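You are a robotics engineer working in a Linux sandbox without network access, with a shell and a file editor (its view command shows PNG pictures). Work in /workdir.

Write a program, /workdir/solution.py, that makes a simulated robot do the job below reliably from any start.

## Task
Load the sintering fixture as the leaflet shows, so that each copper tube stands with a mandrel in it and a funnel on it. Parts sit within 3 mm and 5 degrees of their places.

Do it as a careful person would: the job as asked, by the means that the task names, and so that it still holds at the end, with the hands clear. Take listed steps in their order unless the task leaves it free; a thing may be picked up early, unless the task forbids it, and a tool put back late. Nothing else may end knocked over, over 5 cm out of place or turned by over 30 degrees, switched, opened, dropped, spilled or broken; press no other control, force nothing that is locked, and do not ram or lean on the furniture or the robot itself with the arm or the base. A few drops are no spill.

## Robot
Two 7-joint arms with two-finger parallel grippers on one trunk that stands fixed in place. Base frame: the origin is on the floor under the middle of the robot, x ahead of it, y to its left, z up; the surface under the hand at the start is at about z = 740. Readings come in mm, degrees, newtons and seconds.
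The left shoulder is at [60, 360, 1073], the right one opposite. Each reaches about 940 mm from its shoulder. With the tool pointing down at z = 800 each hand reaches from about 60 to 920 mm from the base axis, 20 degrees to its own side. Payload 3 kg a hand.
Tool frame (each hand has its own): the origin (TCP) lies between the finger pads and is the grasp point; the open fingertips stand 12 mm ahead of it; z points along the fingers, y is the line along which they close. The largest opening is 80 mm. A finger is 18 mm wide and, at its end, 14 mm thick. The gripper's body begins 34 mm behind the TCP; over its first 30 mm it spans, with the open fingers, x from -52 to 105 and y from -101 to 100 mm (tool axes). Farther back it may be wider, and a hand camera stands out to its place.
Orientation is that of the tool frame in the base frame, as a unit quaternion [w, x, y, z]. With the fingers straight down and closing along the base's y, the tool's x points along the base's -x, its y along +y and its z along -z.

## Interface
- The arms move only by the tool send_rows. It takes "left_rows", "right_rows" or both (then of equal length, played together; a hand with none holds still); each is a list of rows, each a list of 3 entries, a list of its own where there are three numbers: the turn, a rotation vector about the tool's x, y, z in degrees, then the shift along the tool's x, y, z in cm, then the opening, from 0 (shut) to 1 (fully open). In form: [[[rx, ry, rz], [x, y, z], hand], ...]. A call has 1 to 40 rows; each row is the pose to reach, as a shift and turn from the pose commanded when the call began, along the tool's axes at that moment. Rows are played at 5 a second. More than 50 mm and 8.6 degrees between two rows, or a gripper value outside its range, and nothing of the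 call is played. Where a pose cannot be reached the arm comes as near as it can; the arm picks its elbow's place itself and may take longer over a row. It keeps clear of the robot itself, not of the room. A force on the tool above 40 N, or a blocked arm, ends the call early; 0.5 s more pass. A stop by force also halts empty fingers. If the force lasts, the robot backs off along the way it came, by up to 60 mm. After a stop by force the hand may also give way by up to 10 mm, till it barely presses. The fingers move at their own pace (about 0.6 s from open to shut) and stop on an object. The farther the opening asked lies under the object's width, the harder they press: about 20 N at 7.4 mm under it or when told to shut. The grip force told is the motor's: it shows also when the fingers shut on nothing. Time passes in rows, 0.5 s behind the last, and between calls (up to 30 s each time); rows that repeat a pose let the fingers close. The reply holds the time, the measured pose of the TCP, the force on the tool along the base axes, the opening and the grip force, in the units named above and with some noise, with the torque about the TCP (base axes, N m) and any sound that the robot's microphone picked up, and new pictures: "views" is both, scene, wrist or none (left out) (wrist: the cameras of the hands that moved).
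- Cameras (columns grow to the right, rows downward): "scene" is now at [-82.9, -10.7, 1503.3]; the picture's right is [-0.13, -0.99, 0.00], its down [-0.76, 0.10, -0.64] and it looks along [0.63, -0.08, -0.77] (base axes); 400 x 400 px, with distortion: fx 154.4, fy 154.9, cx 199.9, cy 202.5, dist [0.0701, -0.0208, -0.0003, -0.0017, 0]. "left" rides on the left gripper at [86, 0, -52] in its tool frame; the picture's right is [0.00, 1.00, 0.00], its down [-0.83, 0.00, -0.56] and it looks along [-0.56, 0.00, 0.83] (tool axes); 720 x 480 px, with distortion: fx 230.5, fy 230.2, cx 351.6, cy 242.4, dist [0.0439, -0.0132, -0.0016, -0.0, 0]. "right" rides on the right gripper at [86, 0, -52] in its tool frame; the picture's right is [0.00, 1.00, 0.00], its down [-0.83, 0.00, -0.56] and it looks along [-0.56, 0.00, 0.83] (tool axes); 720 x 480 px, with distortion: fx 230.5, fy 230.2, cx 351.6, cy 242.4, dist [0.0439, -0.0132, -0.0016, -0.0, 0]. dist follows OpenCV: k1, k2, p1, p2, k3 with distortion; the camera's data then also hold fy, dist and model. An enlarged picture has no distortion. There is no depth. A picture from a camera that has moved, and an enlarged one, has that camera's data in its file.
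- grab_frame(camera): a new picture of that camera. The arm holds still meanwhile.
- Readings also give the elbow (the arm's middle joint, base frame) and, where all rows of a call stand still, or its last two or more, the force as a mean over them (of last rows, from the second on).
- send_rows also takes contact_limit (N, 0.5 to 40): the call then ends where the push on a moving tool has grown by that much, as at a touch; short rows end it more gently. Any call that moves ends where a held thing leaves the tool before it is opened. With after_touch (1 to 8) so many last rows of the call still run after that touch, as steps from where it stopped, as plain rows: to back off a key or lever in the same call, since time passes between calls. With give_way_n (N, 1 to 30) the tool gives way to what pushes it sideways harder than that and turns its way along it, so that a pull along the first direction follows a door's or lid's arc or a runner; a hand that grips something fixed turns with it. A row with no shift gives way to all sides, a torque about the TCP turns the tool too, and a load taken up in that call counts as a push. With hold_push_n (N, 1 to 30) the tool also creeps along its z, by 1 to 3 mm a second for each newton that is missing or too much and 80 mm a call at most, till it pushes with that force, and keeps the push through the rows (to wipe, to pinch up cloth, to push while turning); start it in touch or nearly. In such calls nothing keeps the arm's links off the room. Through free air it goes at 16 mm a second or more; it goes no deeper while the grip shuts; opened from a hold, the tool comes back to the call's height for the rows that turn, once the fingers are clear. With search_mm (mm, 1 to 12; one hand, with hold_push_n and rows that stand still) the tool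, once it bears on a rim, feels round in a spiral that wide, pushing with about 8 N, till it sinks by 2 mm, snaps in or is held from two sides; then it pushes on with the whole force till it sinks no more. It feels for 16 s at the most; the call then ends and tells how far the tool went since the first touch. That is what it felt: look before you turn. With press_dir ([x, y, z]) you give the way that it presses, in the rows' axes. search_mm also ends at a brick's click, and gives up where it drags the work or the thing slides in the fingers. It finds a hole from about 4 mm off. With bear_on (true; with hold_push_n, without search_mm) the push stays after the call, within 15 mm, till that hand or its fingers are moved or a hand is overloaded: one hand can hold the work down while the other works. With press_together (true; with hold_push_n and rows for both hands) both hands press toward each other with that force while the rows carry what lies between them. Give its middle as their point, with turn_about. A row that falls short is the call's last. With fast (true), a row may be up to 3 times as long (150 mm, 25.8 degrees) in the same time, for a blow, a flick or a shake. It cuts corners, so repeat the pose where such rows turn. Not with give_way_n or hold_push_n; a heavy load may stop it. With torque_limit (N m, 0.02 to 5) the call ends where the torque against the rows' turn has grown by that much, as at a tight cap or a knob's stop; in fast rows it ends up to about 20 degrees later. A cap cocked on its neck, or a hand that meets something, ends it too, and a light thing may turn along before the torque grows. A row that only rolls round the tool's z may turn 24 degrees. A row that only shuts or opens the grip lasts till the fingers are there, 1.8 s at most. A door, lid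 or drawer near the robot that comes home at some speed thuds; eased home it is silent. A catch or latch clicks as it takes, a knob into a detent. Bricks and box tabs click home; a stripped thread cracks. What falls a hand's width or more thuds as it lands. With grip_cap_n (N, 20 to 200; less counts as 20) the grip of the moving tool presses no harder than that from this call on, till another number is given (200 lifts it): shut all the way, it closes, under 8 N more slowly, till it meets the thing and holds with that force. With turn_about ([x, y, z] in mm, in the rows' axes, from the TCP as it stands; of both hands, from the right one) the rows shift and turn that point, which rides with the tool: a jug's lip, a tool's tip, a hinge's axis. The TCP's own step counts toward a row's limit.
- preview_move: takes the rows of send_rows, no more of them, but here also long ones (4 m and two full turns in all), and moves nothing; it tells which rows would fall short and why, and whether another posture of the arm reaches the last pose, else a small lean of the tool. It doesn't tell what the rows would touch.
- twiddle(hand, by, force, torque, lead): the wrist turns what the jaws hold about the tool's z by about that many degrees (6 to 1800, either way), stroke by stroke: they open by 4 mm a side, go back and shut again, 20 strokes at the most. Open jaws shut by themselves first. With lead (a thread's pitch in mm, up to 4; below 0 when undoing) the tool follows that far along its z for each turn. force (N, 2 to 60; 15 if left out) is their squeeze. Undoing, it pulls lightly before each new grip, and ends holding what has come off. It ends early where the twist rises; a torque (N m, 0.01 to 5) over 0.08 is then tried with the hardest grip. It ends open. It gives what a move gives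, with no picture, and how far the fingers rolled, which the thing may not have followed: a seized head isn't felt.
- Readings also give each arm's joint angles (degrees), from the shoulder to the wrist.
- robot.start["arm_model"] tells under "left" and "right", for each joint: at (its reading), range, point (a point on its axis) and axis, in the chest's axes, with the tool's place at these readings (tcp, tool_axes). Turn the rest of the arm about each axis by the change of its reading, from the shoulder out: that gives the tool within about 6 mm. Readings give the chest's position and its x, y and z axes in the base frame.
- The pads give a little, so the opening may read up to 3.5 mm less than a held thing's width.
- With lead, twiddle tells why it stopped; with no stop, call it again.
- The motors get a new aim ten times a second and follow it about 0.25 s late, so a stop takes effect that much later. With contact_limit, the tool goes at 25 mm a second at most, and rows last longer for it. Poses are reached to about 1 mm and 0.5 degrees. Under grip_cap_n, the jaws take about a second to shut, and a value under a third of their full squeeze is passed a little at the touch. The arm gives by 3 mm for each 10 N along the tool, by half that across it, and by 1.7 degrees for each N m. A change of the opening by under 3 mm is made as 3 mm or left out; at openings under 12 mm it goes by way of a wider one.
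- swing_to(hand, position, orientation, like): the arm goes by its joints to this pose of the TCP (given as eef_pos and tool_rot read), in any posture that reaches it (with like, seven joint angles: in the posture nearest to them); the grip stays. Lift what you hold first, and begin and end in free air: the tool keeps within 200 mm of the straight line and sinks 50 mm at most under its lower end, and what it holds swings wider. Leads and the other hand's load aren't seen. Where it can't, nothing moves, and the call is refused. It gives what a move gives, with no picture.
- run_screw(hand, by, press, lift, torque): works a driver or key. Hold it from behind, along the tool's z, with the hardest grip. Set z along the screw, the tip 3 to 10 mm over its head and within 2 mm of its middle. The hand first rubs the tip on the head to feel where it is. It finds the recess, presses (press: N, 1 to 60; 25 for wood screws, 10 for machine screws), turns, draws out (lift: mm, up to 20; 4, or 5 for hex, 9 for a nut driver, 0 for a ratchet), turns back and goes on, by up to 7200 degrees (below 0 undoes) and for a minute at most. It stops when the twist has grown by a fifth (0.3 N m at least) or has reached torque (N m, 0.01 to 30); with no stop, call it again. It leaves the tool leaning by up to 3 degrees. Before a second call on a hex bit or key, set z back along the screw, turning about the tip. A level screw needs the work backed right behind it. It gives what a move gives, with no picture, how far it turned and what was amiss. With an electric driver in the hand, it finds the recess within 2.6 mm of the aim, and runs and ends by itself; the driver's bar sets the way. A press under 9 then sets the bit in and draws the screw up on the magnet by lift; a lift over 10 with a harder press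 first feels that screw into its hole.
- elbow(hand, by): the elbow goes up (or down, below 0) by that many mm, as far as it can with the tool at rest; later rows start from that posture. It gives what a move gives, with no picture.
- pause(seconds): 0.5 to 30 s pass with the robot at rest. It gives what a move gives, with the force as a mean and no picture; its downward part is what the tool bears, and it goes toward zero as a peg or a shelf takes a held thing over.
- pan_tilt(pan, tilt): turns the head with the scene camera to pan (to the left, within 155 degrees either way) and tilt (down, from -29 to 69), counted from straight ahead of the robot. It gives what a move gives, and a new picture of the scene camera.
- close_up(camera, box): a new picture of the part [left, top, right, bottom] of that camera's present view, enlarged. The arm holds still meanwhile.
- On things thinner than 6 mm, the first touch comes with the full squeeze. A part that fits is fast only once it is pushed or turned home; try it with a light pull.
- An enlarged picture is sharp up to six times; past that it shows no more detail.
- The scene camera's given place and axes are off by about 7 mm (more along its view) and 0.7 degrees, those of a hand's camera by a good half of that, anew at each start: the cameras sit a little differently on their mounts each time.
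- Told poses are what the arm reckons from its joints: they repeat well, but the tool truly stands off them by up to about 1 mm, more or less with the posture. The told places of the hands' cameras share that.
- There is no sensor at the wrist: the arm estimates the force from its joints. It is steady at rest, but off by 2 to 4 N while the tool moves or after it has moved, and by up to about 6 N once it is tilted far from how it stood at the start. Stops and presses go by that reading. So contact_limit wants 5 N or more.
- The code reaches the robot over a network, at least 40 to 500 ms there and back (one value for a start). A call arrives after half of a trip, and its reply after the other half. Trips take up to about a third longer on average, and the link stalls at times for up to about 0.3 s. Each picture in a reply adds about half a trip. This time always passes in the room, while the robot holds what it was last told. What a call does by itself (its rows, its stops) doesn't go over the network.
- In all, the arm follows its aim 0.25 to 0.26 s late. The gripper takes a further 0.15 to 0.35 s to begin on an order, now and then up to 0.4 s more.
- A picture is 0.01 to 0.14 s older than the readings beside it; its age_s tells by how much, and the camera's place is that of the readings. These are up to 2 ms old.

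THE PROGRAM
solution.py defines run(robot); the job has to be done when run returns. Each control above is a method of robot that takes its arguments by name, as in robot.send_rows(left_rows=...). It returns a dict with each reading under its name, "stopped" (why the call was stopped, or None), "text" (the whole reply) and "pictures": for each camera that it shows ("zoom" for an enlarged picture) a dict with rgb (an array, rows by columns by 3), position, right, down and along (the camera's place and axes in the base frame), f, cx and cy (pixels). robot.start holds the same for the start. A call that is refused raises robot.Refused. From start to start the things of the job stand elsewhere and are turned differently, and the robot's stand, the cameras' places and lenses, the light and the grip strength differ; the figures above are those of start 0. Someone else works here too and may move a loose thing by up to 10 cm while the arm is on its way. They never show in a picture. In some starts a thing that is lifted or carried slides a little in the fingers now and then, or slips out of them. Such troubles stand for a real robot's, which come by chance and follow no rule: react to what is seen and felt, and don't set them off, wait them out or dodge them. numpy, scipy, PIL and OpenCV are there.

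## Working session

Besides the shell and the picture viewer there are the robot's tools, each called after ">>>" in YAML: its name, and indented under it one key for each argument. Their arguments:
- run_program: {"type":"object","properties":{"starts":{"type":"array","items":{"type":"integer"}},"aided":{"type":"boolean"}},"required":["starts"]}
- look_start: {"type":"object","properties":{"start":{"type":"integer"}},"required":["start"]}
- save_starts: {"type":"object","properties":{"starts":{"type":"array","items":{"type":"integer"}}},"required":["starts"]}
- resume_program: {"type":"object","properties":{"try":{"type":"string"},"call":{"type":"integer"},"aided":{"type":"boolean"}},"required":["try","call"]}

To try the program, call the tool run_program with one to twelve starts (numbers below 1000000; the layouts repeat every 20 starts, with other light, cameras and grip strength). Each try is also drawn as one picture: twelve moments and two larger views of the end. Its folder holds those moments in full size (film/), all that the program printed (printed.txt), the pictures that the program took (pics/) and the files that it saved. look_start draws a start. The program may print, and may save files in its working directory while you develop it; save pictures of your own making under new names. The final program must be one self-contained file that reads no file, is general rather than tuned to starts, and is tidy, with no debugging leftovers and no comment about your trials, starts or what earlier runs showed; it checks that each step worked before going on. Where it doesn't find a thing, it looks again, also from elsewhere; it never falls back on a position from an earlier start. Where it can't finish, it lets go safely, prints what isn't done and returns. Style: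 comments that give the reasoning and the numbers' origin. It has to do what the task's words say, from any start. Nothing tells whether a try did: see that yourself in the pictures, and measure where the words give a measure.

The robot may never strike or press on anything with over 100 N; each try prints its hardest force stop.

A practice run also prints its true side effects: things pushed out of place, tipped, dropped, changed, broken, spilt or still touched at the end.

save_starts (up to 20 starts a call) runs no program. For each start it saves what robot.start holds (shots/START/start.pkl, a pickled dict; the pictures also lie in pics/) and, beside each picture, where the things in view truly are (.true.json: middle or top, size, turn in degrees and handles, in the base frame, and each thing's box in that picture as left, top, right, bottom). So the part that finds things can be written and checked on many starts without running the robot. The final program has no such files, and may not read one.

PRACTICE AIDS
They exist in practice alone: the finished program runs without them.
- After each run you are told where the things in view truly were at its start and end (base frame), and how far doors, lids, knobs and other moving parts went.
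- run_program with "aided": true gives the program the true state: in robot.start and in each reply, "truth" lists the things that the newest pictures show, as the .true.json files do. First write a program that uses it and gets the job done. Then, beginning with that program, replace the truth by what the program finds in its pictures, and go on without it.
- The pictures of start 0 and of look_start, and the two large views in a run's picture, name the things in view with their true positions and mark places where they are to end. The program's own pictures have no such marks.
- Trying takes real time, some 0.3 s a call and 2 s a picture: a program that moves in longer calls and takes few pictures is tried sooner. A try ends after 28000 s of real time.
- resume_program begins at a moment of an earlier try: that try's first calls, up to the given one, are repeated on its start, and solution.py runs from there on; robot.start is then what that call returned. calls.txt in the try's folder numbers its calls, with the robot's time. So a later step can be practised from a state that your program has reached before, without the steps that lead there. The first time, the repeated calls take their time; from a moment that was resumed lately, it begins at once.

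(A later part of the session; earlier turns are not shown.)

```bash
cd /workdir && cat src/c_survey.py src/d_arm.py
```

```text
# ------------------------------------------------------------------ finding things on the table

# Colour classes, from 0 to 1, of tones relative to the table's.

def ramp(value, low, high):
    return np.clip((value - low) / (high - low), 0, 1)


def black(tone):
    return ramp(tone[..., 0], -0.25, -0.6)


def steel(tone):
    return ramp(tone[..., 1], 0.02, 0.11) * ramp(tone[..., 1], 0.6, 0.4) * ramp(tone[..., 0], -0.8, -0.5)


def blue(tone):
    return ramp(tone[..., 1], 0.4, 0.7)


def copper(tone):
    return ramp(tone[..., 1], -0.25, -0.5)


def colourless(tone):
    return 1 - copper(tone) - blue(tone)


def table_tone(view):
    """The table fills most of the picture under the camera, so its tone is the median."""
    points = grid(np.arange(480, 760, 8.0), view.camera.p[1] * 0.5 + np.arange(-240, 240, 8.0), [TABLE])
    return np.median(sample(view.tones, view.project(points[view.sees(points)])), axis=0)


class Plan:
    """The table as seen from straight above, redrawn from wide views at a chosen height.
    What lies at that height falls on the same cells in all views; the rest smears."""

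    CELL = 2.0

    def __init__(self, views, low=(230, -620), high=(1050, 570), known=()):
        """It spans from `low` to `high`, and leaves the known clouds out."""
        self.views, self.masks = views, [view.room(known) for view in views]
        self.xs, self.ys = (np.arange(a, b, self.CELL) for a, b in zip(low, high))
        self.shape = len(self.xs), len(self.ys)

    def mean(self, z, feature):
        """A feature of the redrawn tones, averaged over the views; near ones count most."""
        points = grid(self.xs, self.ys, [z]).reshape(*self.shape, 3)
        total, weights = 0, 0.02
        for view, mask in zip(self.views, self.masks):
            layer = view.redraw(np.dstack([view.tones - view.arm.table_tone, mask]).astype(np.float32), points)
            seen = cv2.erode(layer[..., 3], np.ones((5, 5)))
            weight = (seen * (400 / np.linalg.norm(points - view.camera.p, axis=-1)) ** 3)[..., None]
            total, weights = total + feature(layer[..., :3]) * weight, weights + weight
        return (total / weights).astype(np.float32)

    def peaks(self, score, count, apart):
        """The highest cells, as (row, column), at least `apart` mm from each other."""
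        score, cells = score.copy(), []
        for _ in range(count):
            cells.append(np.unravel_index(score.argmax(), score.shape))
            cv2.circle(score, (int(cells[-1][1]), int(cells[-1][0])), int(apart / self.CELL), -9, -1)
        return cells

    def place(self, cell):
        return np.array([self.xs[cell[0]], self.ys[cell[1]], TABLE])

    def rectangles(self, size, colour, count):
        """Likely poses of a box's top face: edges all round it, and the right colour inside
        it but not beside it."""
        plain = colour(np.zeros(3))
        cosine, sine, tint = cv2.split(self.mean(
            TABLE + size[2], lambda image: np.dstack([edge_field(*slopes(image, 0.7), 0.02), colour(image) - plain])))
        a, b = size[0] / 2, size[1] / 2
        reach = int((np.hypot(a, b) + 14) / self.CELL)
        offsets = grid(*[np.arange(-reach, reach + 1) * self.CELL] * 2)
        best, yaws = np.full(self.shape, -9, np.float32), np.zeros(self.shape)

        def correlate(image, kernel):
            return cv2.filter2D(image, -1, kernel.reshape(2 * reach + 1, -1).astype(np.float32), borderType=cv2.BORDER_CONSTANT)

        for yaw in np.arange(0, 180, 180 / round(a / 2)):
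            u, v = abs(offsets @ turn([0, 0, yaw])[:2, :2]).T
            sides = np.exp(-((v - b) / 2.5) ** 2) * (u < a)
            ends = np.exp(-((u - a) / 2.5) ** 2) * (v < b)
            edges = 0.6 * sides / sides.sum() - 0.4 * ends / ends.sum()
            inside = (u < a - 2) & (v < b - 2)
            beside = (u < a + 12) & (v < b + 12) & ((u > a + 3) | (v > b + 3))
            score = (correlate(cosine, edges * np.cos(np.radians(2 * yaw)))
                     - correlate(sine, edges * np.sin(np.radians(2 * yaw)))
                     + 0.5 * correlate(tint, inside / inside.sum() - beside / beside.sum()))
            yaws[score > best] = yaw
            best = np.maximum(best, score)
        return [upright(self.place(cell), yaws[cell]) for cell in self.peaks(best, count, max(b, a / 4))]

    def blobs(self, heights, colour, count):
        """Places over which the colour shows at all of these heights."""
        score = np.mean([self.mean(TABLE + z, lambda image: colour(image)[..., None]) for z in heights], axis=0)
        score = cv2.GaussianBlur(score, (0, 0), 2.5)
        return [self.place(cell) for cell in self.peaks(score, count, 30) if score[cell] > 0.55]


def best_views(views, pose, count=4):
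    """The views that show a place largest."""
    around = pose.out(grid([-30, 30], [-20, 20], [20]))
    return sorted(views, key=lambda v: (-v.sees(around).sum(), -v.scale(pose.p)))[:count]


def find_leaflet(views, base):
    """The leaflet's print agrees between the views only when they are redrawn on its own
    plane, so leaning planes behind the base are tried in turn."""
    us, vs = np.arange(-480, 480, 5.0), np.arange(15, 285, 5.0)
    sheet = LEAFLET.points(grid(us, vs)).reshape(len(us), len(vs), 3)
    prints = []
    for view in views:
        fine, coarse = (cv2.GaussianBlur(view.tones[..., 0].astype(np.float32), (0, 0), blur) for blur in (1.5, 6))
        prints.append(np.tanh((fine - coarse) / 0.15) * view.room())
    guesses = []
    for yaw, behind in grid(np.arange(-122, -57, 4.0), np.arange(40, 330, 8.0)):
        plane = upright(base.p + [behind, 0, 0], yaw)
        layers = np.array([view.redraw(image, plane.out(sheet)) for view, image in zip(views, prints)])
        agreement = np.convolve((layers.sum(0) ** 2 - (layers ** 2).sum(0)).sum(1), np.ones(80), "same")
        guesses.append((agreement.max(), upright(plane.out([us[agreement.argmax()], 0, 0]), yaw)))
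    return fit_resting(views, LEAFLET, max(guesses, key=lambda g: g[0])[1], 150, 12, 3)

# ------------------------------------------------------------------ the arms

class GiveUp(Exception):
    """The job can't go on."""


class FellShort(GiveUp):
    """A joint has come to its end on the way to a pose."""


class Stance(Pose):
    """A tool pose with the fingers closing level. At yaw 0 and pitch 0 they point down
    and the camera is on the robot's side; pitch leans the gripper over to the camera's
    side. Yaw isn't wrapped, so that moves turn the wrist the way its range allows."""

    def __init__(self, p, yaw, pitch=0.0):
        super().__init__(p, turn([0, 0, yaw]) @ turn([0, 180 - pitch, 0]))
        self.heading, self.pitch = float(yaw), float(pitch)

    def at(self, p):
        return Stance(p, self.heading, self.pitch)

    def moved(self, shift):
        return self.at(self.p + shift)

    def level(self, z):
        return self.at([*self.p[:2], z])

    def towards(self, other, share):
        return Stance(self.p + share * (other.p - self.p), self.heading + share * (other.heading - self.heading),
                      self.pitch + share * (other.pitch - self.pitch))


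class Arm:
    """One arm with its gripper and camera. Its world is that of its camera's told places,
    which agree with each other best; the TCP's readings lie a mm or two off them."""

    def __init__(self, robot, name):
        self.robot, self.name = robot, name
        self.side = 1 if name == "left" else -1
        self.shoulder = np.array([60.0, 360.0 * self.side, 1073.0])
        self.mount, self.bias, self.table_tone = MOUNT, np.zeros(3), np.zeros(3)
        self.part = None  # what it holds
        self.failed = []  # stances in which a pick or a placing came to nothing
        self.lens = robot.start["pictures"][name]
        self.aim = told_camera(self.lens) @ MOUNT.inverse()  # the commanded pose
        self.offset = self.aim.p - robot.start[name + "_eef_pos"]
        self.note(robot.start)
        self.opening = min(self.gap, 80.0)
        # At rest it is clear of the other arm's work, with its camera on the fixture.
        self.rest = Stance([340, 500 * self.side, 1090], -55 * self.side, 30)
        self.ready = Stance([610, 320 * self.side, 1070], 0)
        yaw = self.unwrapped(bearing(self.aim.R[:, 1]) - 90, self.aim.p)
        self.stance = Stance(self.aim.p, yaw, np.degrees(np.arctan2(-self.aim.R[2, 0], -self.aim.R[2, 2])))

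    def note(self, reply):
        w, *xyz = reply[self.name + "_tool_rot"]
        self.tool = Pose(reply[self.name + "_eef_pos"] + self.offset, Rotation.from_quat([*xyz, w]).as_matrix())
        self.force = np.array(reply[self.name + "_wrist_force"])
        self.gap = float(reply[self.name + "_finger_gap"])
        self.wound = abs(reply[self.name + "_joint angles"][0]) > 90  # its shoulder has turned over

    def unwrapped(self, yaw, p):
        """The last joint's range (-209 to 119) is lopsided by 45 degrees about the
        direction in which the arm reaches."""
        middle = bearing(p - self.shoulder) - 45 * self.side
        return middle + wrap(yaw - middle)

    def posture(self, stance):
        """With the elbow up: how far the wrist is from the shoulder, and the angles of its
        three joints. By the arm model the upper arm is 327 mm long and the forearm 393, its
        roll axis dips 12 degrees, and the wrist lies 207 mm up the tool's axis and 88 aside."""
        fingers, forearm = stance.R[:, 2], unit(stance.p - self.shoulder)
        for _ in range(4):
            aside = unit(forearm - (forearm @ fingers) * fingers)
            reach = stance.p - 207 * fingers - 88 * aside - self.shoulder
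            span, hinge = length(reach), unit(np.cross(UP, reach))
            dip = np.degrees(np.arccos(min((span ** 2 + 393 ** 2 - 327 ** 2) / (2 * 393 * span), 1))) + 12
            forearm = turn(dip * hinge) @ unit(reach)
        bend = np.cross(forearm, fingers)
        roll = stance.heading - bearing(reach)
        roll += wrap(bearing(aside @ stance.R * [-1, -1, 0]) - roll)
        return span, bearing([bend @ hinge, fingers @ hinge]), bearing([forearm @ fingers, length(bend)]), roll

    def strain(self, stance):
        """Under 0 where the pose is comfortably in reach, over 1 where it isn't reached.
        A straight wrist is avoided: passing through it, the arm winds itself up."""
        span, twist, bend, roll = self.posture(stance)
        return max((span - 660) / 45, (260 - span) / 60, (abs(twist) - 70) / 40, (35 - bend) / 25,
                   (abs(roll + 45 * self.side) - 125) / 27)

    def play(self, poses, **options):
        rows = [[turn_of(self.aim.R.T @ pose.R).tolist(), (self.aim.into(pose.p) / 10).tolist(), self.opening / 80]
                for pose in poses]
        reply = self.robot.send_rows(**{self.name + "_rows": rows}, **options)
        self.note(reply)
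        if reply["stopped"] and "contact" not in str(options): log("STOP", self.name, self.tool.p, reply["stopped"][:150])  #DEV
        self.said = reply["text"]  #DEV
        return reply["stopped"]

    def go(self, *stances, pace=45.0, touch=None):
        """Moves through the stances on straight lines, `pace` mm a row, and tells whether
        it arrived. With `touch` it goes gently and stops at that force.

        Each call lands with a fresh error of about 0.4 mm and 0.2 degrees, so rows are
        reckoned from the commanded pose; chasing the reading would add two such errors."""
        path, last = [], self.stance.at(self.aim.p)
        askew = turn_of(last.R.T @ self.aim.R)
        for stance in stances:
            angle = np.hypot(stance.heading - last.heading, stance.pitch - last.pitch) + length(askew)
            count = int(np.ceil(max(length(stance.p - last.p) / pace, angle / 8.0, 1e-6)))
            for share in np.arange(1, count + 1) / count:
                step = last.towards(stance, share)
                path.append((step, step @ Pose(R=turn((1 - share) * askew))))
            last, askew = stance, np.zeros(3)
        path.append(path[-1])  # a row at rest, so that a picture taken next is sharp and true
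        for first in range(0, len(path), 40):
            part = path[first:first + 40]
            if self.play([pose for _, pose in part], **({"contact_limit": touch} if touch else {})):
                # The command is now the measured pose; after a touch it stays on the line.
                way = [(self.stance, self.aim)] + part
                self.stance, near = min(way, key=lambda w: length(w[1].p - self.tool.p) + length(turn_of(w[1].R.T @ self.tool.R)))
                along, shift = unit(part[-1][1].p - self.aim.p), self.tool.p - near.p
                self.aim = Pose(near.p + (along * (shift @ along) if touch else shift), self.tool.R)
                self.stance = self.stance.at(self.aim.p)
                return False
            self.stance, self.aim = part[-1]
        # The reckoned command is drawn to the readings: slowly within their scatter, at
        # once beyond it.
        error, twist = self.tool.p - self.aim.p, turn_of(self.aim.R.T @ self.tool.R)
        self.aim = Pose(self.aim.p + error * (0.2 + 0.8 * ramp(length(error), 1, 3)),
                        self.aim.R @ turn(twist * (0.15 + 0.85 * ramp(length(twist), 0.4, 1.2))))
        if length(error) > 4: log("DRIFT", self.name, error, twist)  #DEV
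        if length(error) > 12 or length(twist) > 5:
            raise FellShort("an arm can't reach a pose")
        return True

    def swing(self, stance):
        """Rises, and goes by its joints to a stance, in the posture that it had at the start.
        That undoes a wound-up joint, and passes the upright upper arm, where a straight
        move may turn the shoulder over."""
        self.play([self.aim.moved(rise * UP) for rise in spaced(0, max(self.ready.p[2] - self.aim.p[2], 1), 25)])
        x, y, z, w = Rotation.from_matrix(stance.R).as_quat()
        self.note(self.robot.swing_to(hand=self.name, position=(stance.p - self.offset).tolist(), orientation=[w, x, y, z],
                                      like=list(self.robot.start[self.name + "_joint angles"])))
        self.stance, self.aim = stance, self.tool
        log("  swing", self.name, self.tool.p - stance.p)  #DEV

    def grip(self, opening):
        self.opening = float(np.clip(opening, 0, 80))
        self.play([self.aim] * 2)
        return self.gap

    def holds(self):
        """The pads give, so the gap may read up to 3.5 mm under the part's width."""
        return self.part is not None and -3.6 < self.gap - self.part.width < 2

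    def look(self, points=None, most=4.0):
        """A picture: the whole frame, or enlarged (`most` times at most) round the points."""
        if points is None:
            picture = self.robot.grab_frame(camera=self.name)["pictures"][self.name]
        else:
            frame = np.array(self.lens["rgb"].shape[1::-1], float)
            uv = np.clip(pixels(self.lens, (self.tool @ self.mount).into(points)), 0, frame)
            size = frame * min(1, max(1 / most, *(1.15 * np.ptp(uv, axis=0) / frame)))
            corner = np.clip((uv.min(0) + uv.max(0) - size) / 2, 0, frame - size)
            box = [int(v) for v in (*corner, *(corner + size))]
            picture = self.robot.close_up(camera=self.name, box=box)["pictures"]["zoom"]
        view = View(picture, self)
        self.shift_world(0.3 * (view.tool.p - self.tool.p))
        return view

    def shift_world(self, by):
        self.offset, self.aim, self.tool = self.offset + by, self.aim.moved(by), self.tool.moved(by)
```

```bash
cd /workdir && cat src/e_plan.py src/z_dev.py
```

```text
# ------------------------------------------------------------------ the kit and the room round it

class Kind:
    """One kind of part. It is gripped `hold` above its underside, where it is `width` wide.
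    Its seats lie at `xs` along the base; going down, its underside meets the fixture at
    the height `entry` and comes to rest at `rest`. Some kinds wait in a stand, in holes
    44 mm apart whose floor is `floor` above the table."""

    def __init__(self, name, shape, colour, width, hold, xs, entry, rest, stand=None, floor=0):
        self.name, self.shape, self.colour, self.width, self.hold = name, shape, colour, width, hold
        self.xs, self.entry, self.rest, self.stand = xs, entry, rest, stand
        self.holes = [Pose((44 * (k - (len(xs) - 1) / 2), 0, floor)) for k in range(len(xs))]
        self.opening = width + 14  # 7 mm of play for each finger
        self.rise = max(shape.height + 20, 75)  # the lift that takes it over its like

    def evidence(self, views, found, among):
        """How surely a fit shows a part of this kind: its support, less if the colour is wrong."""
        core = found.pose.out(self.shape.skin * [0.5, 0.5, 0.8] + 0.1 * self.shape.height * UP)
        tint = np.concatenate([view.shows(self.colour, core, among) for view in views])
        return found.support * min(1, 0.3 + tint.sum() / max(len(tint), 1))

    def stands_at(self, views, pose, among):
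        return self.evidence(views, fit_seated(views, self.shape, pose, among), among)

    def guesses(self, plan, fallen):
        """Poses that a loose part of this kind might have; on its side or head only if it has fallen."""
        shape = self.shape
        if shape is BAR:
            return plan.rectangles(BAR.size, black, 4)
        if shape is FUNNEL:
            poses = [upright(p) for p in plan.blobs((12, 24, 36, 48), blue, 6)]
            if fallen:
                poses += [shape.end_for_end(pose) for pose in poses]
                poses += [shape.lying(p, pointing) for p in plan.blobs((8, 16, 24), blue, 6) for pointing in range(0, 360, 45)]
            return poses
        # From above, a rod's thickest stretch is a narrow rectangle.
        places = plan.rectangles((np.ptp(shape.thickest), 2 * shape.radius, shape.radius), self.colour, 6) if fallen else []
        return [shape.lying(pose.p, pose.yaw + flip) for pose in places for flip in (0, 180)]


# In the leaflet's order. Each part is held as high as the pads allow, so that the fingers
# stay above its neighbours; the bar so low that the fingertips just miss the table.
KIT = POSTS, BARS, TUBES, MANDRELS, FUNNELS = (
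    Kind("post", POST, colourless, 18, 57, POST_X, 28, 10, SHORT_STAND, 12),
    Kind("guide bar", BAR, black, 36, 13.5, (0.0,), 91, 73),
    Kind("tube", TUBE, copper, 12, 97, TUBE_X, 85, 8, LONG_STAND, 6),
    Kind("mandrel", MANDREL, colourless, 7, 120, TUBE_X, 118, 16.5, LONG_STAND, 6),
    Kind("funnel", FUNNEL, blue, 34, 46, TUBE_X, 151.5, 85))

# The hand above its fingers, as boxes in the tool frame, measured with the other hand's
# camera: the body in three steps, the box on one side, the camera on the other, the
# camera's stalk, and the wrist.
BODY = np.array([((-23, -94, -44), (23, 94, -34)), ((-23, -102, -60), (23, 102, -44)),
                 ((-33, -105, -150), (33, 105, -60)), ((-53, -20, -90), (-22, 20, -44)),
                 ((70, -20, -86), (108, 20, -44)), ((30, -12, -105), (80, 12, -56)),
                 ((-65, -65, -270), (65, 65, -110))], float)


class Hand:
    """A hand as a shape that stands in another camera's sight."""

    def __init__(self, gap):
        self.boxes = np.vstack([finger_boxes(gap + 1), BODY])

    def hides(self, eye, points):
        if length(eye - MOUNT.p) < 50:  # its own camera's views allow for it by themselves
            return np.zeros(len(points), bool)
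        return np.any([pierced(box, eye, points) for box in self.boxes], axis=0)


class Thing:
    """Something in the room; its pose is None while it isn't known."""

    def __init__(self, shape, pose=None):
        self.shape, self.pose = shape, pose

    @property
    def skin(self):
        return self.pose.out(self.shape.skin)


class Part(Thing):
    def __init__(self, kind, pose, hole=None, seat=None):
        super().__init__(kind.shape, pose)
        self.kind = kind
        self.hole = hole  # its pose in its stand, while it waits there
        self.seat = seat  # its place along the base, once it sits there
        self.grip = None  # its pose in the tool's frame, while it is held
        self.width = 0.0  # and how wide it is between the pads


def distance(boxes, points):
    """The least distance of the points from the boxes."""
    if not len(points):
        return np.inf
    outside = np.maximum(np.maximum(boxes[:, :1] - points, points - boxes[:, 1:]), 0)
    return float(np.sqrt((outside ** 2).sum(-1).min()))


def near(cloud, p, radius):
    return cloud[np.hypot(*(cloud[:, :2] - p[:2]).T) < radius]


def clearance(stance, gap, cloud):
    """How far the hand is from the cloud and the table. The fingertips may come right down
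    to the table, whose height is known well; a touch stops them there."""
    fingers = finger_boxes(gap)
    down = -stance.R[2]
    tips, body = (stance.p[2] - TABLE - (boxes * down).max(1).sum(1).max() for boxes in (fingers, BODY))
    return min(distance(np.vstack([fingers, BODY]), stance.into(cloud)), body, np.inf if tips > -2 else 0)


def effort(arm, stance, gap, cloud, rise):
    """The cost of working in a stance, and `rise` above it; infinite if it is out of
    reach or too tight. What has failed once is next tried from another side."""
    strain = max(arm.strain(stance), arm.strain(stance.moved(rise * UP)))
    if strain > 0.9:
        return np.inf
    room = clearance(stance, gap, cloud)
    if room < 1.5:
        return np.inf
    askance = abs(stance.heading - bearing(stance.p - arm.shoulder))
    failures = sum(length(s.p - stance.p) < 25 and abs(s.heading - stance.heading) < 25 for s in arm.failed)
    tight = 3 * max(1 - room / 16, 0) ** 2 + 2 * max(4 - room, 0)
    return 3 * max(strain + 0.3, 0) ** 2 + tight + abs(stance.pitch) / 24 + askance / 300 + failures


def squared(grip):
    """A part's pose in the tool once the pads have centred it and squared it up."""
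    axis = unit(grip.R[:, 2] * [1, 0, 1])
    return Pose(grip.p * [1, 0, 1], np.column_stack([np.cross([0, 1, 0], axis), [0, 1, 0], axis]))


class Way:
    """A way to pick a part up, and what it costs."""

    def __init__(self, cost=np.inf, arm=None, part=None, stance=None, width=0.0, opening=0.0):
        self.cost, self.arm, self.part, self.stance = cost, arm, part, stance
        self.width, self.opening = width, opening

    def __lt__(self, other):
        return self.cost < other.cost


def headings(shape, pose):
    """The headings at which the fingers close across a part."""
    pointing = course(shape, pose)
    return np.arange(0, 360, 15) if pointing is None else pointing + np.array([0, 180])


def holds(part):
    """Points of a part at which it may be gripped, as (cost, point, width, opening).

    Beside a tall neighbour the bar may be taken off its middle, or with wide fingers from
    aside: closing slides it over. A fallen rod may be taken anywhere on its thickest
    stretch, and a fallen funnel by its neck, so far from the rim that the fingers miss that."""
    kind, shape = part.kind, part.shape
    if kind is BARS:
        return [((along / 22) ** 2 + abs(aside) / 12, [along, aside, kind.hold], kind.width,
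                 max(kind.opening, kind.width + 2 * abs(aside) + 8))
                for along, aside in grid([0, -18, 18, -32, 32], [0, -4, 4, -8, 8, -13, 13, -18, 18])]
    if part.pose.tilt < 20:
        heights = [kind.hold]
    elif kind is FUNNELS:
        heights = [kind.hold, 21] if lies(part.pose) else [15]
    else:
        heights = spaced(kind.hold, shape.thickest[0] + 10, 25)
    return [((kind.hold - z) / 40, z * UP, 2 * shape.radius_at(z), kind.opening) for z in heights]


def grips(arm, part, pitch):
    """Ways to grip the part at this pitch. Leaning dips a corner of the 18 mm wide fingertip."""
    lowest = TABLE + 1.2 + 12 * np.cos(np.radians(pitch)) + 9 * abs(np.sin(np.radians(pitch)))
    for (cost, hold, *jaws), heading in itertools.product(holds(part), headings(part.shape, part.pose)):
        point = part.pose.out(hold)
        point[2] = max(point[2], lowest)
        yield Way(cost, arm, part, Stance(point, arm.unwrapped(heading, point), pitch), *jaws)


def placing_stance(part, grip, goal, heading):
    """The stance near that heading which brings the part, held so, to the goal."""
    held, wanted = (bearing(-axis[[2, 0]]) for axis in (grip.R[:, 2], goal.R[:, 2] @ Stance(goal.p, heading).R))
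    stance = Stance(goal.p, heading, wrap(held - wanted))
    if part.kind is BARS:
        stance = Stance(goal.p, heading + wrap(goal.yaw - (stance @ grip).yaw, 180), stance.pitch)
    return stance.moved(-stance.R @ grip.p)


def best_placing(arm, part, grip, goal, cloud, heading):
    """The cheapest way to set the part down, coming from that heading: (cost, stance).
    Leaning far from the camera's side would put the fingers before the camera's view of it."""
    stances = [placing_stance(part, grip, goal, arm.unwrapped(h, goal.p)) for h in headings(part.shape, goal)]
    cloud = near(cloud, goal.p, 300)
    return min(((effort(arm, s, part.kind.opening, cloud, part.kind.rise) + abs(s.heading - heading) / 400
                 if -40 < s.pitch < 70 else np.inf, s) for s in stances), key=lambda option: option[0])


def best_way(arms, part, goal, cloud):
    """The cheapest way to bring a part to a goal in one grip. A part that lies is stood up
    by leaning the hand one way to take it and the other way to set it down."""
    best, around = Way(), near(cloud, part.pose.p, 330)
    for pitch, arm in itertools.product((0, 12, -12, 24, -24, 36, -36, 48, -48), arms):
        ways = [way for way in grips(arm, part, pitch) if way.cost + abs(pitch) / 24 < best.cost]
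        for way in ways:
            way.cost += effort(arm, way.stance, way.opening, around, part.kind.rise)
        for way in sorted(ways)[:1 if course(part.shape, part.pose) is None else 3]:
            if way < best:
                grip = squared(way.stance.inverse() @ part.pose)
                way.cost += best_placing(arm, part, grip, goal, cloud, way.stance.heading)[0]
                best = min(best, way)
    return best

import pickle, os, traceback  #DEV
_LOG, _TAGS, _N = [], [], [0, 0.0]  #DEV
def log(*a, tag=None, side=None):  #DEV
    def f(x):  #DEV
        if isinstance(x, np.ndarray): return "[" + " ".join(f"{v:.1f}" for v in x) + "]"  #DEV
        return f"{x:.2f}" if isinstance(x, (float, np.floating)) else str(x)  #DEV
    _LOG.append(f"{_N[0]:3d} {_N[1]:5.0f} " + " ".join(f(x) for x in a))  #DEV
    if tag: _TAGS.append(dict(line=_LOG[-1], n=tag[0].lens.get("n"), arm=tag[0].arm.name, gap=tag[0].gap, mount=(tag[0].arm.mount.p, tag[0].arm.mount.R), bias=tag[0].arm.bias, tone=tag[0].arm.table_tone, pose=(tag[1].pose.p, tag[1].pose.R), uv=np.vstack([t.uv for t in tag[1].traces])))  #DEV
    if side: _TAGS[-1]["side"] = dict(n=side.lens.get("n"), arm=side.arm.name, gap=side.gap, mount=(side.arm.mount.p, side.arm.mount.R), bias=side.arm.bias, tone=side.arm.table_tone, told=(side.told.p, side.told.R), uv=tag[1].traces[-1].uv); _TAGS[-1]["uv"] = tag[1].traces[1].uv  #DEV
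class _Rec:  #DEV
    def __init__(s, r): s.r, s.start, s.Refused, s.calls = r, r.start, r.Refused, []  #DEV
    def __getattr__(s, name):  #DEV
        def call(**k):  #DEV
            rep = getattr(s.r, name)(**k); _N[0] += 1; _N[1] = rep.get("clock", _N[1])  #DEV
            for p in (rep.get("pictures") or {}).values(): p["n"] = _N[0]  #DEV
            s.calls.append((name, k, {**rep, "pictures": {c: {a: b for a, b in p.items() if a != "rgb"} for c, p in (rep.get("pictures") or {}).items()}}))  #DEV
            return rep  #DEV
        return call  #DEV
_run = run  #DEV
def run(robot):  #DEV
    rec = _Rec(robot)  #DEV
    try: _run(rec)  #DEV
    except Exception: print(traceback.format_exc()[-900:])  #DEV
    open("log.txt", "w").write("\n".join(_LOG) + "\n"); pickle.dump((rec.start, rec.calls, _TAGS), open("rec.pkl", "wb"))  #DEV
MODE = "MODE_NONE"  #DEV
_RNG = np.random.default_rng()  #DEV
def inject_grip(arm, part):  #DEV
    if "SLIDE" not in MODE: return lambda g: g  #DEV
    most = {POSTS: 13, BARS: 5, TUBES: 20, MANDRELS: 21, FUNNELS: 10}[part.kind]  #DEV
    up, swing = _RNG.uniform(0.15, 1) * most, _RNG.choice([0, 0, 1]) * _RNG.uniform(-6, 6)  #DEV
    before = arm.stance  #DEV
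    after = Stance(before.p + up * UP, before.heading, before.pitch + swing); arm.go(after, pace=8)  #DEV
    def off(g):  #DEV
        log("  inject", up, swing, g.p, turn_of(g.R)); return squared(before.inverse() @ after @ g)  #DEV
    return off  #DEV
_DROPPED = set()  #DEV
def inject_drop(job, arm, part, goal):  #DEV
    if "DROP" not in MODE or part.kind.name[0] not in MODE or (part.kind in _DROPPED and not (part.kind is FUNNELS and part.pose.tilt < 20 and len(job.empty_seats(FUNNELS)) == 1 and 1 not in _DROPPED and not _DROPPED.add(1))) or (part.kind is FUNNELS and goal.p[2] < 800) or (part.kind.stand and _RNG.random() < 0.4 and job.waiting(part.kind)): return  #DEV
    _DROPPED.add(part.kind); s = arm.stance; cloud = job.cloud()  #DEV
    if not part.kind.stand: arm.go(Stance(s.p + 10 * UP, s.heading + _RNG.uniform(-10, 10), s.pitch + _RNG.choice([-1, 1]) * (_RNG.uniform(20, 45) if part.kind is FUNNELS else 8)))  #DEV
    elif "EDGE" in MODE: arm.go(Stance(s.p + 6 * circle(12)[_RNG.integers(12)], s.heading, s.pitch + _RNG.uniform(-6, 6)))  #DEV
    else:  #DEV
        for _ in range(300):  #DEV
            p = s.p + np.r_[_RNG.normal(0, 120, 2), 0]; p[2] = TABLE + part.kind.hold * 0.85 + 12  #DEV
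            t = Stance(p, arm.unwrapped(_RNG.uniform(-180, 180), p), _RNG.choice([-32, 32])); c = middle(part.shape, t @ part.grip)  #DEV
            if effort(arm, t, 50, cloud, 100) < 4 and job.vacant(c - [80, 0, 0]) and not len(near(cloud, c, 75)): break  #DEV
        job.travel(arm, t)  #DEV
    log("DROP", part.kind.name, arm.tool.p, arm.tool.p - s.p); arm.grip(part.kind.width + 12); raise Slipped  #DEV
```

```bash
cd /workdir && sed -n 1,320p src/f_job.py
```

```text
# ------------------------------------------------------------------ the job

class Slipped(Exception):
    """The part has left the fingers."""


class Bench:
    """What is known of the table, and how to learn it from views."""

    # From the clamped base to just short of the table's near edge, of its ends, and of the
    # cartons at its back.
    FRONT, SIDES, BACK = 260, 615, 235

    def __init__(self):
        self.base, self.leaflet = Thing(BASE), Thing(LEAFLET)
        self.stands = {kind: Thing(kind.stand) for kind in (TUBES, MANDRELS, POSTS)}
        self.parts = []      # those that rest at known places
        self.lost_at = None  # where something has just gone missing
        self.doubted = []    # places where a closer look found nothing

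    def things(self, *without):
        return [t for t in (self.base, self.leaflet, *self.stands.values(), *self.parts) if t.pose and t not in without]

    def others(self, *without):
        return Group([(t.shape, t.pose) for t in self.things(*without)])

    def clouds(self, *without):
        """Surface points of each known thing."""
        clamps = [self.base.pose.out(CLAMP.skin + [x, 0, 0]) for x in (-128, 128)]
        return [t.skin for t in self.things(*without)] + clamps

    def cloud(self, *without):
        """All of them together. The cartons count as a wall."""
        wall = grid([self.base.pose.p[0] + self.BACK], spaced(-700, 700, 15), TABLE + spaced(0, 120, 15))
        return np.vstack([*self.clouds(*without), wall])

    def vacant(self, point, *without):
        """Whether a point is over the table and in no known thing."""
        dx, dy, _ = point - self.base.pose.p
        on_table = -self.FRONT < dx < self.BACK and abs(dy) < self.SIDES
        return on_table and not self.others(*without).hides(point + 3 * UP, point[None])[0]

    def loose(self, kind):
        return [p for p in self.parts if p.kind is kind and p.seat is None]

    def waiting(self, kind):
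        return [p for p in self.loose(kind) if p.hole]

    def seated(self):
        return [p for p in self.parts if p.seat is not None]

    def empty_seats(self, kind):
        return [x for x in kind.xs if not any(p.kind is kind and p.seat == x for p in self.parts)]

    def missing(self, kind):
        return len(self.empty_seats(kind)) - len(self.loose(kind))

    def seat_pose(self, kind, x, base=None):
        return (base or self.base.pose) @ Pose((x, 0, kind.rest))

    def fixture(self):
        return Group([(BASE, Pose())] + [(p.shape, Pose((p.seat, 0, p.kind.rest))) for p in self.seated()])

    def filled_stand(self, kind):
        return Group([(kind.stand, Pose())] + [(p.shape, p.hole) for p in self.waiting(kind)])

    def place_stand(self, kind, pose):
        self.stands[kind].pose = pose
        for part in self.waiting(kind):
            if pose:
                part.pose = pose @ part.hole
            else:
                self.forget(part)

    def forget(self, part):
        self.parts.remove(part)
        self.lost_at = middle(part.shape, part.pose)

    def doubt(self, part):
        self.forget(part)
        self.doubted.append(self.lost_at)

    def free_spots(self, part, step):
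        """Empty places on the table before the base; first the roomiest that is handy for both arms."""
        cloud = self.cloud(part)[::3, :2]
        shifts = grid(np.arange(45 - self.FRONT, -90, step), np.arange(-440, 440, step), [0])
        spots = [self.base.pose.moved(shift) for shift in shifts if self.base.pose.p[0] + shift[0] > 400]
        outline = grid([-1, -0.5, 0, 0.5, 1], [0], [0]) * (100 if part.kind is BARS else part.shape.height / 3)
        spaces = [np.linalg.norm(spot.out(outline)[:, None, :2] - cloud, axis=-1).min() for spot in spots]
        merits = [min(space, 115) - 0.08 * length(spot.p - [520, 0.4 * part.pose.p[1], TABLE]) for spot, space in zip(spots, spaces)]
        return [spots[k] for k in np.argsort(merits)[::-1] if spaces[k] >= min(70, max(spaces))]

    # The limits below lie between the supports of true fits, 0.4 to 0.9 by how near the
    # view is, and the 0.1 to 0.25 that an outline gets from clutter by chance.

    def find_stand(self, kind, plan):
        """Finds a kind's stand and which of its holes are filled. Two stands look alike, so
        it has to hold what is expected, but for one part that may have fallen."""
        stand, best = self.stands[kind], 0.45
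        among = self.others(stand, *self.waiting(kind))
        expected = self.missing(kind) + len(self.waiting(kind))
        guesses = [g for g in plan.rectangles(kind.stand.size, steel, 8) if self.vacant(g.p + 15 * UP, stand, *self.waiting(kind))]
        for guess in guesses[:5] + [stand.pose] * bool(stand.pose):
            views = best_views(plan.views, guess)
            found = fit_resting(views, kind.stand, guess, 8, 8, 5, among)
            around = Group(among.members + [(kind.stand, found.pose)])
            signs = np.array([kind.stands_at(views, found.pose @ hole, around) for hole in kind.holes])
            log("  stand?", kind.name, found.pose.p, found.support, signs * 100)  #DEV
            if found.support > 0.3 and (signs > 0.3).sum() >= expected - 1 and found.support + signs.mean() > best:
                best, stand.pose = found.support + signs.mean(), found.pose
                self.parts = [p for p in self.parts if p not in self.waiting(kind)]
                self.parts += [Part(kind, found.pose @ hole, hole) for hole, sign in zip(kind.holes, signs) if sign > 0.3]
        log("stand", kind.name, best, stand.pose and stand.pose.p, len(self.waiting(kind)))  #DEV

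    def find_loose(self, kind, plan, fallen):
        """Finds parts that are in no stand: in a seat, if one has fallen, or on the table."""
        for x in self.empty_seats(kind) if fallen else []:
            seat = self.seat_pose(kind, x)
            if self.missing(kind) > 0 and kind.stands_at(best_views(plan.views, seat), seat, self.others()) > 0.45:
                self.parts.append(Part(kind, seat, seat=x))
        options, among = [], self.others()
        if fallen:  # a pale rod shows faintly, so all that is known is left out of the search
            x, y, _ = self.base.pose.p
            plan = Plan(plan.views, (x - self.FRONT, y - self.SIDES), (x + self.BACK, y + self.SIDES), self.clouds())
        for guess in [g for g in kind.guesses(plan, fallen) if self.missing(kind) > 0 and self.vacant(middle(kind.shape, g))]:
            views = best_views(plan.views, guess)
            found = fit_resting(views, kind.shape, guess, 10, 8, 5 if kind is not FUNNELS else 25, among)
            doubts = sum(length(place - middle(kind.shape, found.pose)) < 25 for place in self.doubted)
            options.append((kind.evidence(views, found, among) - 0.15 * doubts, found.pose))
            log("  loose?", kind.name, middle(kind.shape, found.pose), found.pose.tilt, course(kind.shape, found.pose), found.support, options[-1][0], tag=(views[0], found))  #DEV
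        for evidence, pose in sorted(options, key=lambda option: -option[0]):
            sure = evidence > (0.45 if kind.colour is colourless else 0.25)
            if sure and self.missing(kind) > 0 and self.vacant(middle(kind.shape, pose)):
                self.parts.append(Part(kind, pose))
                log("found", kind.name, middle(kind.shape, pose), pose.tilt, evidence)  #DEV

    def find(self, views, fallen):
        """Looks in wide views for whatever isn't known."""
        plan = Plan(views)
        if not self.leaflet.pose:
            found = find_leaflet(views, self.base.pose)
            log("leaflet", found.pose.p, found.pose.yaw, found.support)  #DEV
            self.leaflet.pose = found.pose if found.support > 0.4 else None
        for kind in (TUBES, MANDRELS, POSTS, BARS, FUNNELS):
            if kind.stand and self.missing(kind) > 0:
                self.find_stand(kind, plan)
            if self.missing(kind) > 0:
                self.find_loose(kind, plan, fallen)

    def complete(self):
        return bool(self.leaflet.pose) and all(self.missing(kind) <= 0 for kind in KIT)

    def unchanged(self, view):
        """Forgets the loose things that a wide view shows to be gone; tells if there are none."""

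        def gone(shape, pose, *members):
            found = fit([view], shape, pose, (0,) * 6, (2, 2, 0.5, 0, 0, 1), among=self.others(*members))
            if found.seen > 0.6 and view.scale(pose.p) > 0.6: log("  still?", pose.p, found.seen, view.scale(pose.p), found.support)  #DEV
            return found.seen > 0.6 and view.scale(pose.p) > 0.6 and found.support < 0.25

        for kind, stand in self.stands.items():
            if self.waiting(kind) and gone(self.filled_stand(kind), stand.pose, stand, *self.waiting(kind)):
                self.place_stand(kind, None)
        for part in self.loose(BARS) + self.loose(FUNNELS):
            if gone(part.shape, part.pose, part):
                self.forget(part)
        return self.lost_at is None


class Job(Bench):
    TOUCH = 7.0   # over the 2 to 4 N by which a moving arm misjudges its force
    HIGH = 930.0  # here the fingertips pass 35 mm over the mandrels, the tallest parts

    def __init__(self, robot):
        super().__init__()
        self.arms = [Arm(robot, "left"), Arm(robot, "right")]
        self.busy = None  # the arm that is over the table; the other is parked

    # ---- moving

    def park(self, arm):
        """The fingers open wide, out of the camera's sight."""
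        if arm.stance is not arm.rest:
            with contextlib.suppress(FellShort):
                arm.go(arm.stance.level(max(arm.stance.p[2], 1040)), arm.ready)
            arm.opening = 80
            arm.swing(arm.rest)

    def use(self, arm):
        self.busy = arm
        self.park(self.other(arm))
        if arm.stance is arm.rest:
            arm.swing(arm.ready)

    def other(self, arm):
        return self.arms[arm is self.arms[0]]

    def room(self, arm, stances, cloud):
        """The least clearance of the hand and its load along a path; little if it is hard to reach."""
        least = np.inf
        for start, end in zip(stances, stances[1:]):
            angle = abs(end.heading - start.heading) + abs(end.pitch - start.pitch)
            for share in spaced(0, 1, 1 / (1 + length(end.p - start.p) / 20 + angle / 10)):
                stance = start.towards(end, share)
                close = near(cloud, stance.p, 260)
                least = min(least, clearance(stance, max(arm.gap, arm.opening), close), max(5, 25 + 50 * (1.1 - arm.strain(stance))))
                if arm.part:
                    skin, load = arm.part.shape.skin, stance @ arm.part.grip
                    for sag in (0, 15):  # a load can slide down in the fingers unnoticed
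                        least = min(least, distance(np.array([[skin.min(0), skin.max(0)]]), load.into(close + sag * UP)))
        return least

    def travel(self, arm, goal, again=True):
        """Up, across and down; no higher than leaves 20 mm all round."""
        if arm.wound or not again:
            arm.swing(arm.ready)
        start, cloud, paths = arm.stance, self.cloud(), []
        lowest = max(start.p[2], goal.p[2])
        for z, detour in grid(np.arange(lowest, max(lowest + 1, 1110), 12), [0, 130]):
            path = [start.level(z), start.towards(goal, 0.5).level(z).moved([-detour, 0, 0]), goal.level(z)]
            if not detour or z > lowest + 70:
                paths.append((self.room(arm, path, cloud[cloud[:, 2] > z - 220]), path))
                if paths[-1][0] > 20:
                    break
        path = max(paths, key=lambda option: option[0])[1]
        try:
            if not self.move(arm, *path, goal, pace=35 if arm.part else 45):
                raise GiveUp("something unseen is in the hand's way")
        except FellShort:
            if not again:
                raise
            self.travel(arm, goal, again=False)

    def move(self, arm, *stances, **how):
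        arrived = arm.go(*stances, **how)
        if arm.part and not arm.holds():
            raise Slipped
        return arrived

    def look_over(self, point, height, swing, box=None):
        """A view down on a place, or from as near it as a hand can come."""
        cloud, options = near(self.cloud(), point, 600), []
        for arm, back, up in itertools.product(self.arms, (0, 60, 120, 200, 300), (0, 60)):
            reach = unit((point - arm.shoulder) * [1, 1, 0])
            stance = Stance([*(point - back * reach)[:2], height + up], bearing(reach) + swing)
            options.append((effort(arm, stance, 80, cloud, 0) + (back + up) / 100 + (arm is not self.busy), arm, stance))
        cost, arm, stance = min(options, key=lambda option: option[0])
        if cost < np.inf:
            self.use(arm)
            self.travel(arm, stance)
        return self.busy.look(box, most=3)

    # ---- finding things

    def find_base(self):
        """Finds the base in a wide view of each hand, and calibrates both cameras on it."""
        for x, y, z in ((470, 230, 1090), (400, 190, 1110), (500, 280, 1060)):
            for arm in self.arms:
                arm.go(arm.stance.level(max(z, arm.stance.p[2])), Stance([x, y * arm.side - 25, z], 0))
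            views = [arm.look() for arm in self.arms]
            for view in views:
                view.arm.table_tone = table_tone(view)
            guesses = [pose for view in views for pose in Plan([view]).rectangles(BASE.size, black, 5)]
            fits = [[fit_resting([view], BASE, pose, 15, 15, 4) for view in views] for pose in guesses]
            found = max(max(fits, key=lambda pair: sum(f.support for f in pair)), key=lambda f: f.support)
            log("base", found.pose.p, found.support, sorted(round(sum(f.support for f in p), 2) for p in fits)[::-1][:5])  #DEV
            if found.support < 0.5:
                continue
            poses = [self.calibrate(arm, found.pose, views) for arm in self.arms]
            if all(poses):
                # Each arm is off by a mm or so in its own way; both are brought to one base.
                centre = np.mean([pose.p for pose in poses], axis=0)
                self.base.pose = upright([*centre[:2], TABLE], 90 + np.mean([wrap(pose.yaw - 90, 180) for pose in poses]))
                for arm, pose in zip(self.arms, poses):
                    arm.bias = self.base.pose.p - pose.p
                    arm.shift_world(arm.bias)
                    log("cal", arm.name, (MOUNT.inverse() @ arm.mount).p, arm.bias, self.base.pose.p, self.base.pose.yaw)  #DEV
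                return views
        raise GiveUp("the fixture's base wasn't found")

    def calibrate(self, arm, base, wide):
        """Views the base under six turns of the tool, from above all parts and well short
        of the leaflet. Some wide views are added to `wide` on the way."""
        corners = base.out(grid([-130, 130], [-45, 45], [0, 30]))
        self.use(arm)
        reach = (base.p - arm.shoulder) * [1, 1, 0]
        point = base.p - unit(reach) * max(100, length(reach) - 640)
        views = []
        for yaw, pitch, z in ((15, 0, 1070), (0, 20, 960), (55, 0, 960), (0, -22, 960), (-75, 0, 960), (-20, 0, 1030)):
            arm.go(Stance([*point[:2], z], bearing(reach) + yaw * arm.side, pitch))
            views.append(arm.look(corners))
            if yaw not in (0, 15):
                wide.append(arm.look())
        arm.go(Stance([480, 330 * arm.side - 25, 1090], 0))
        wide.append(arm.look())
        return calibrate(arm, views, base)

    def survey(self, fallen=True):
        """Searches for what is missing: close round the place where it was lost, then more
        widely, then over the whole table from above the leaflet's height."""
        rounds = [(grid([470, 700], [-380, -20, 340], [TABLE]), 1060), (grid([420, 620], [-450, -200, 120, 350], [TABLE]), 1060)]
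        if self.lost_at is not None:
            short = self.lost_at - [70, 0, 0]  # the camera looks ahead of the hand
            rounds = [(short + 70 * circle(3), self.HIGH), (short + 190 * circle(4), self.HIGH + 60)] + rounds
        self.lost_at = None
        for places, height in rounds:
            if not self.complete():
                places = sorted(places, key=lambda place: place[1])
                self.find([self.look_over(place, height, 25 * (k % 3 - 1)) for k, place in enumerate(places)], fallen)

    # ---- picking

    def sight(self, arm, part, wide):
        """Measures a part from just above it; forgets its place if it isn't there. Of a part
        that lies, the near view may miss an end, so a wide view from higher up counts too."""
        kind = part.kind
        if part.hole:
            members = self.stands[kind], *self.waiting(kind)
            view = arm.look(np.vstack([thing.skin for thing in members]))
```

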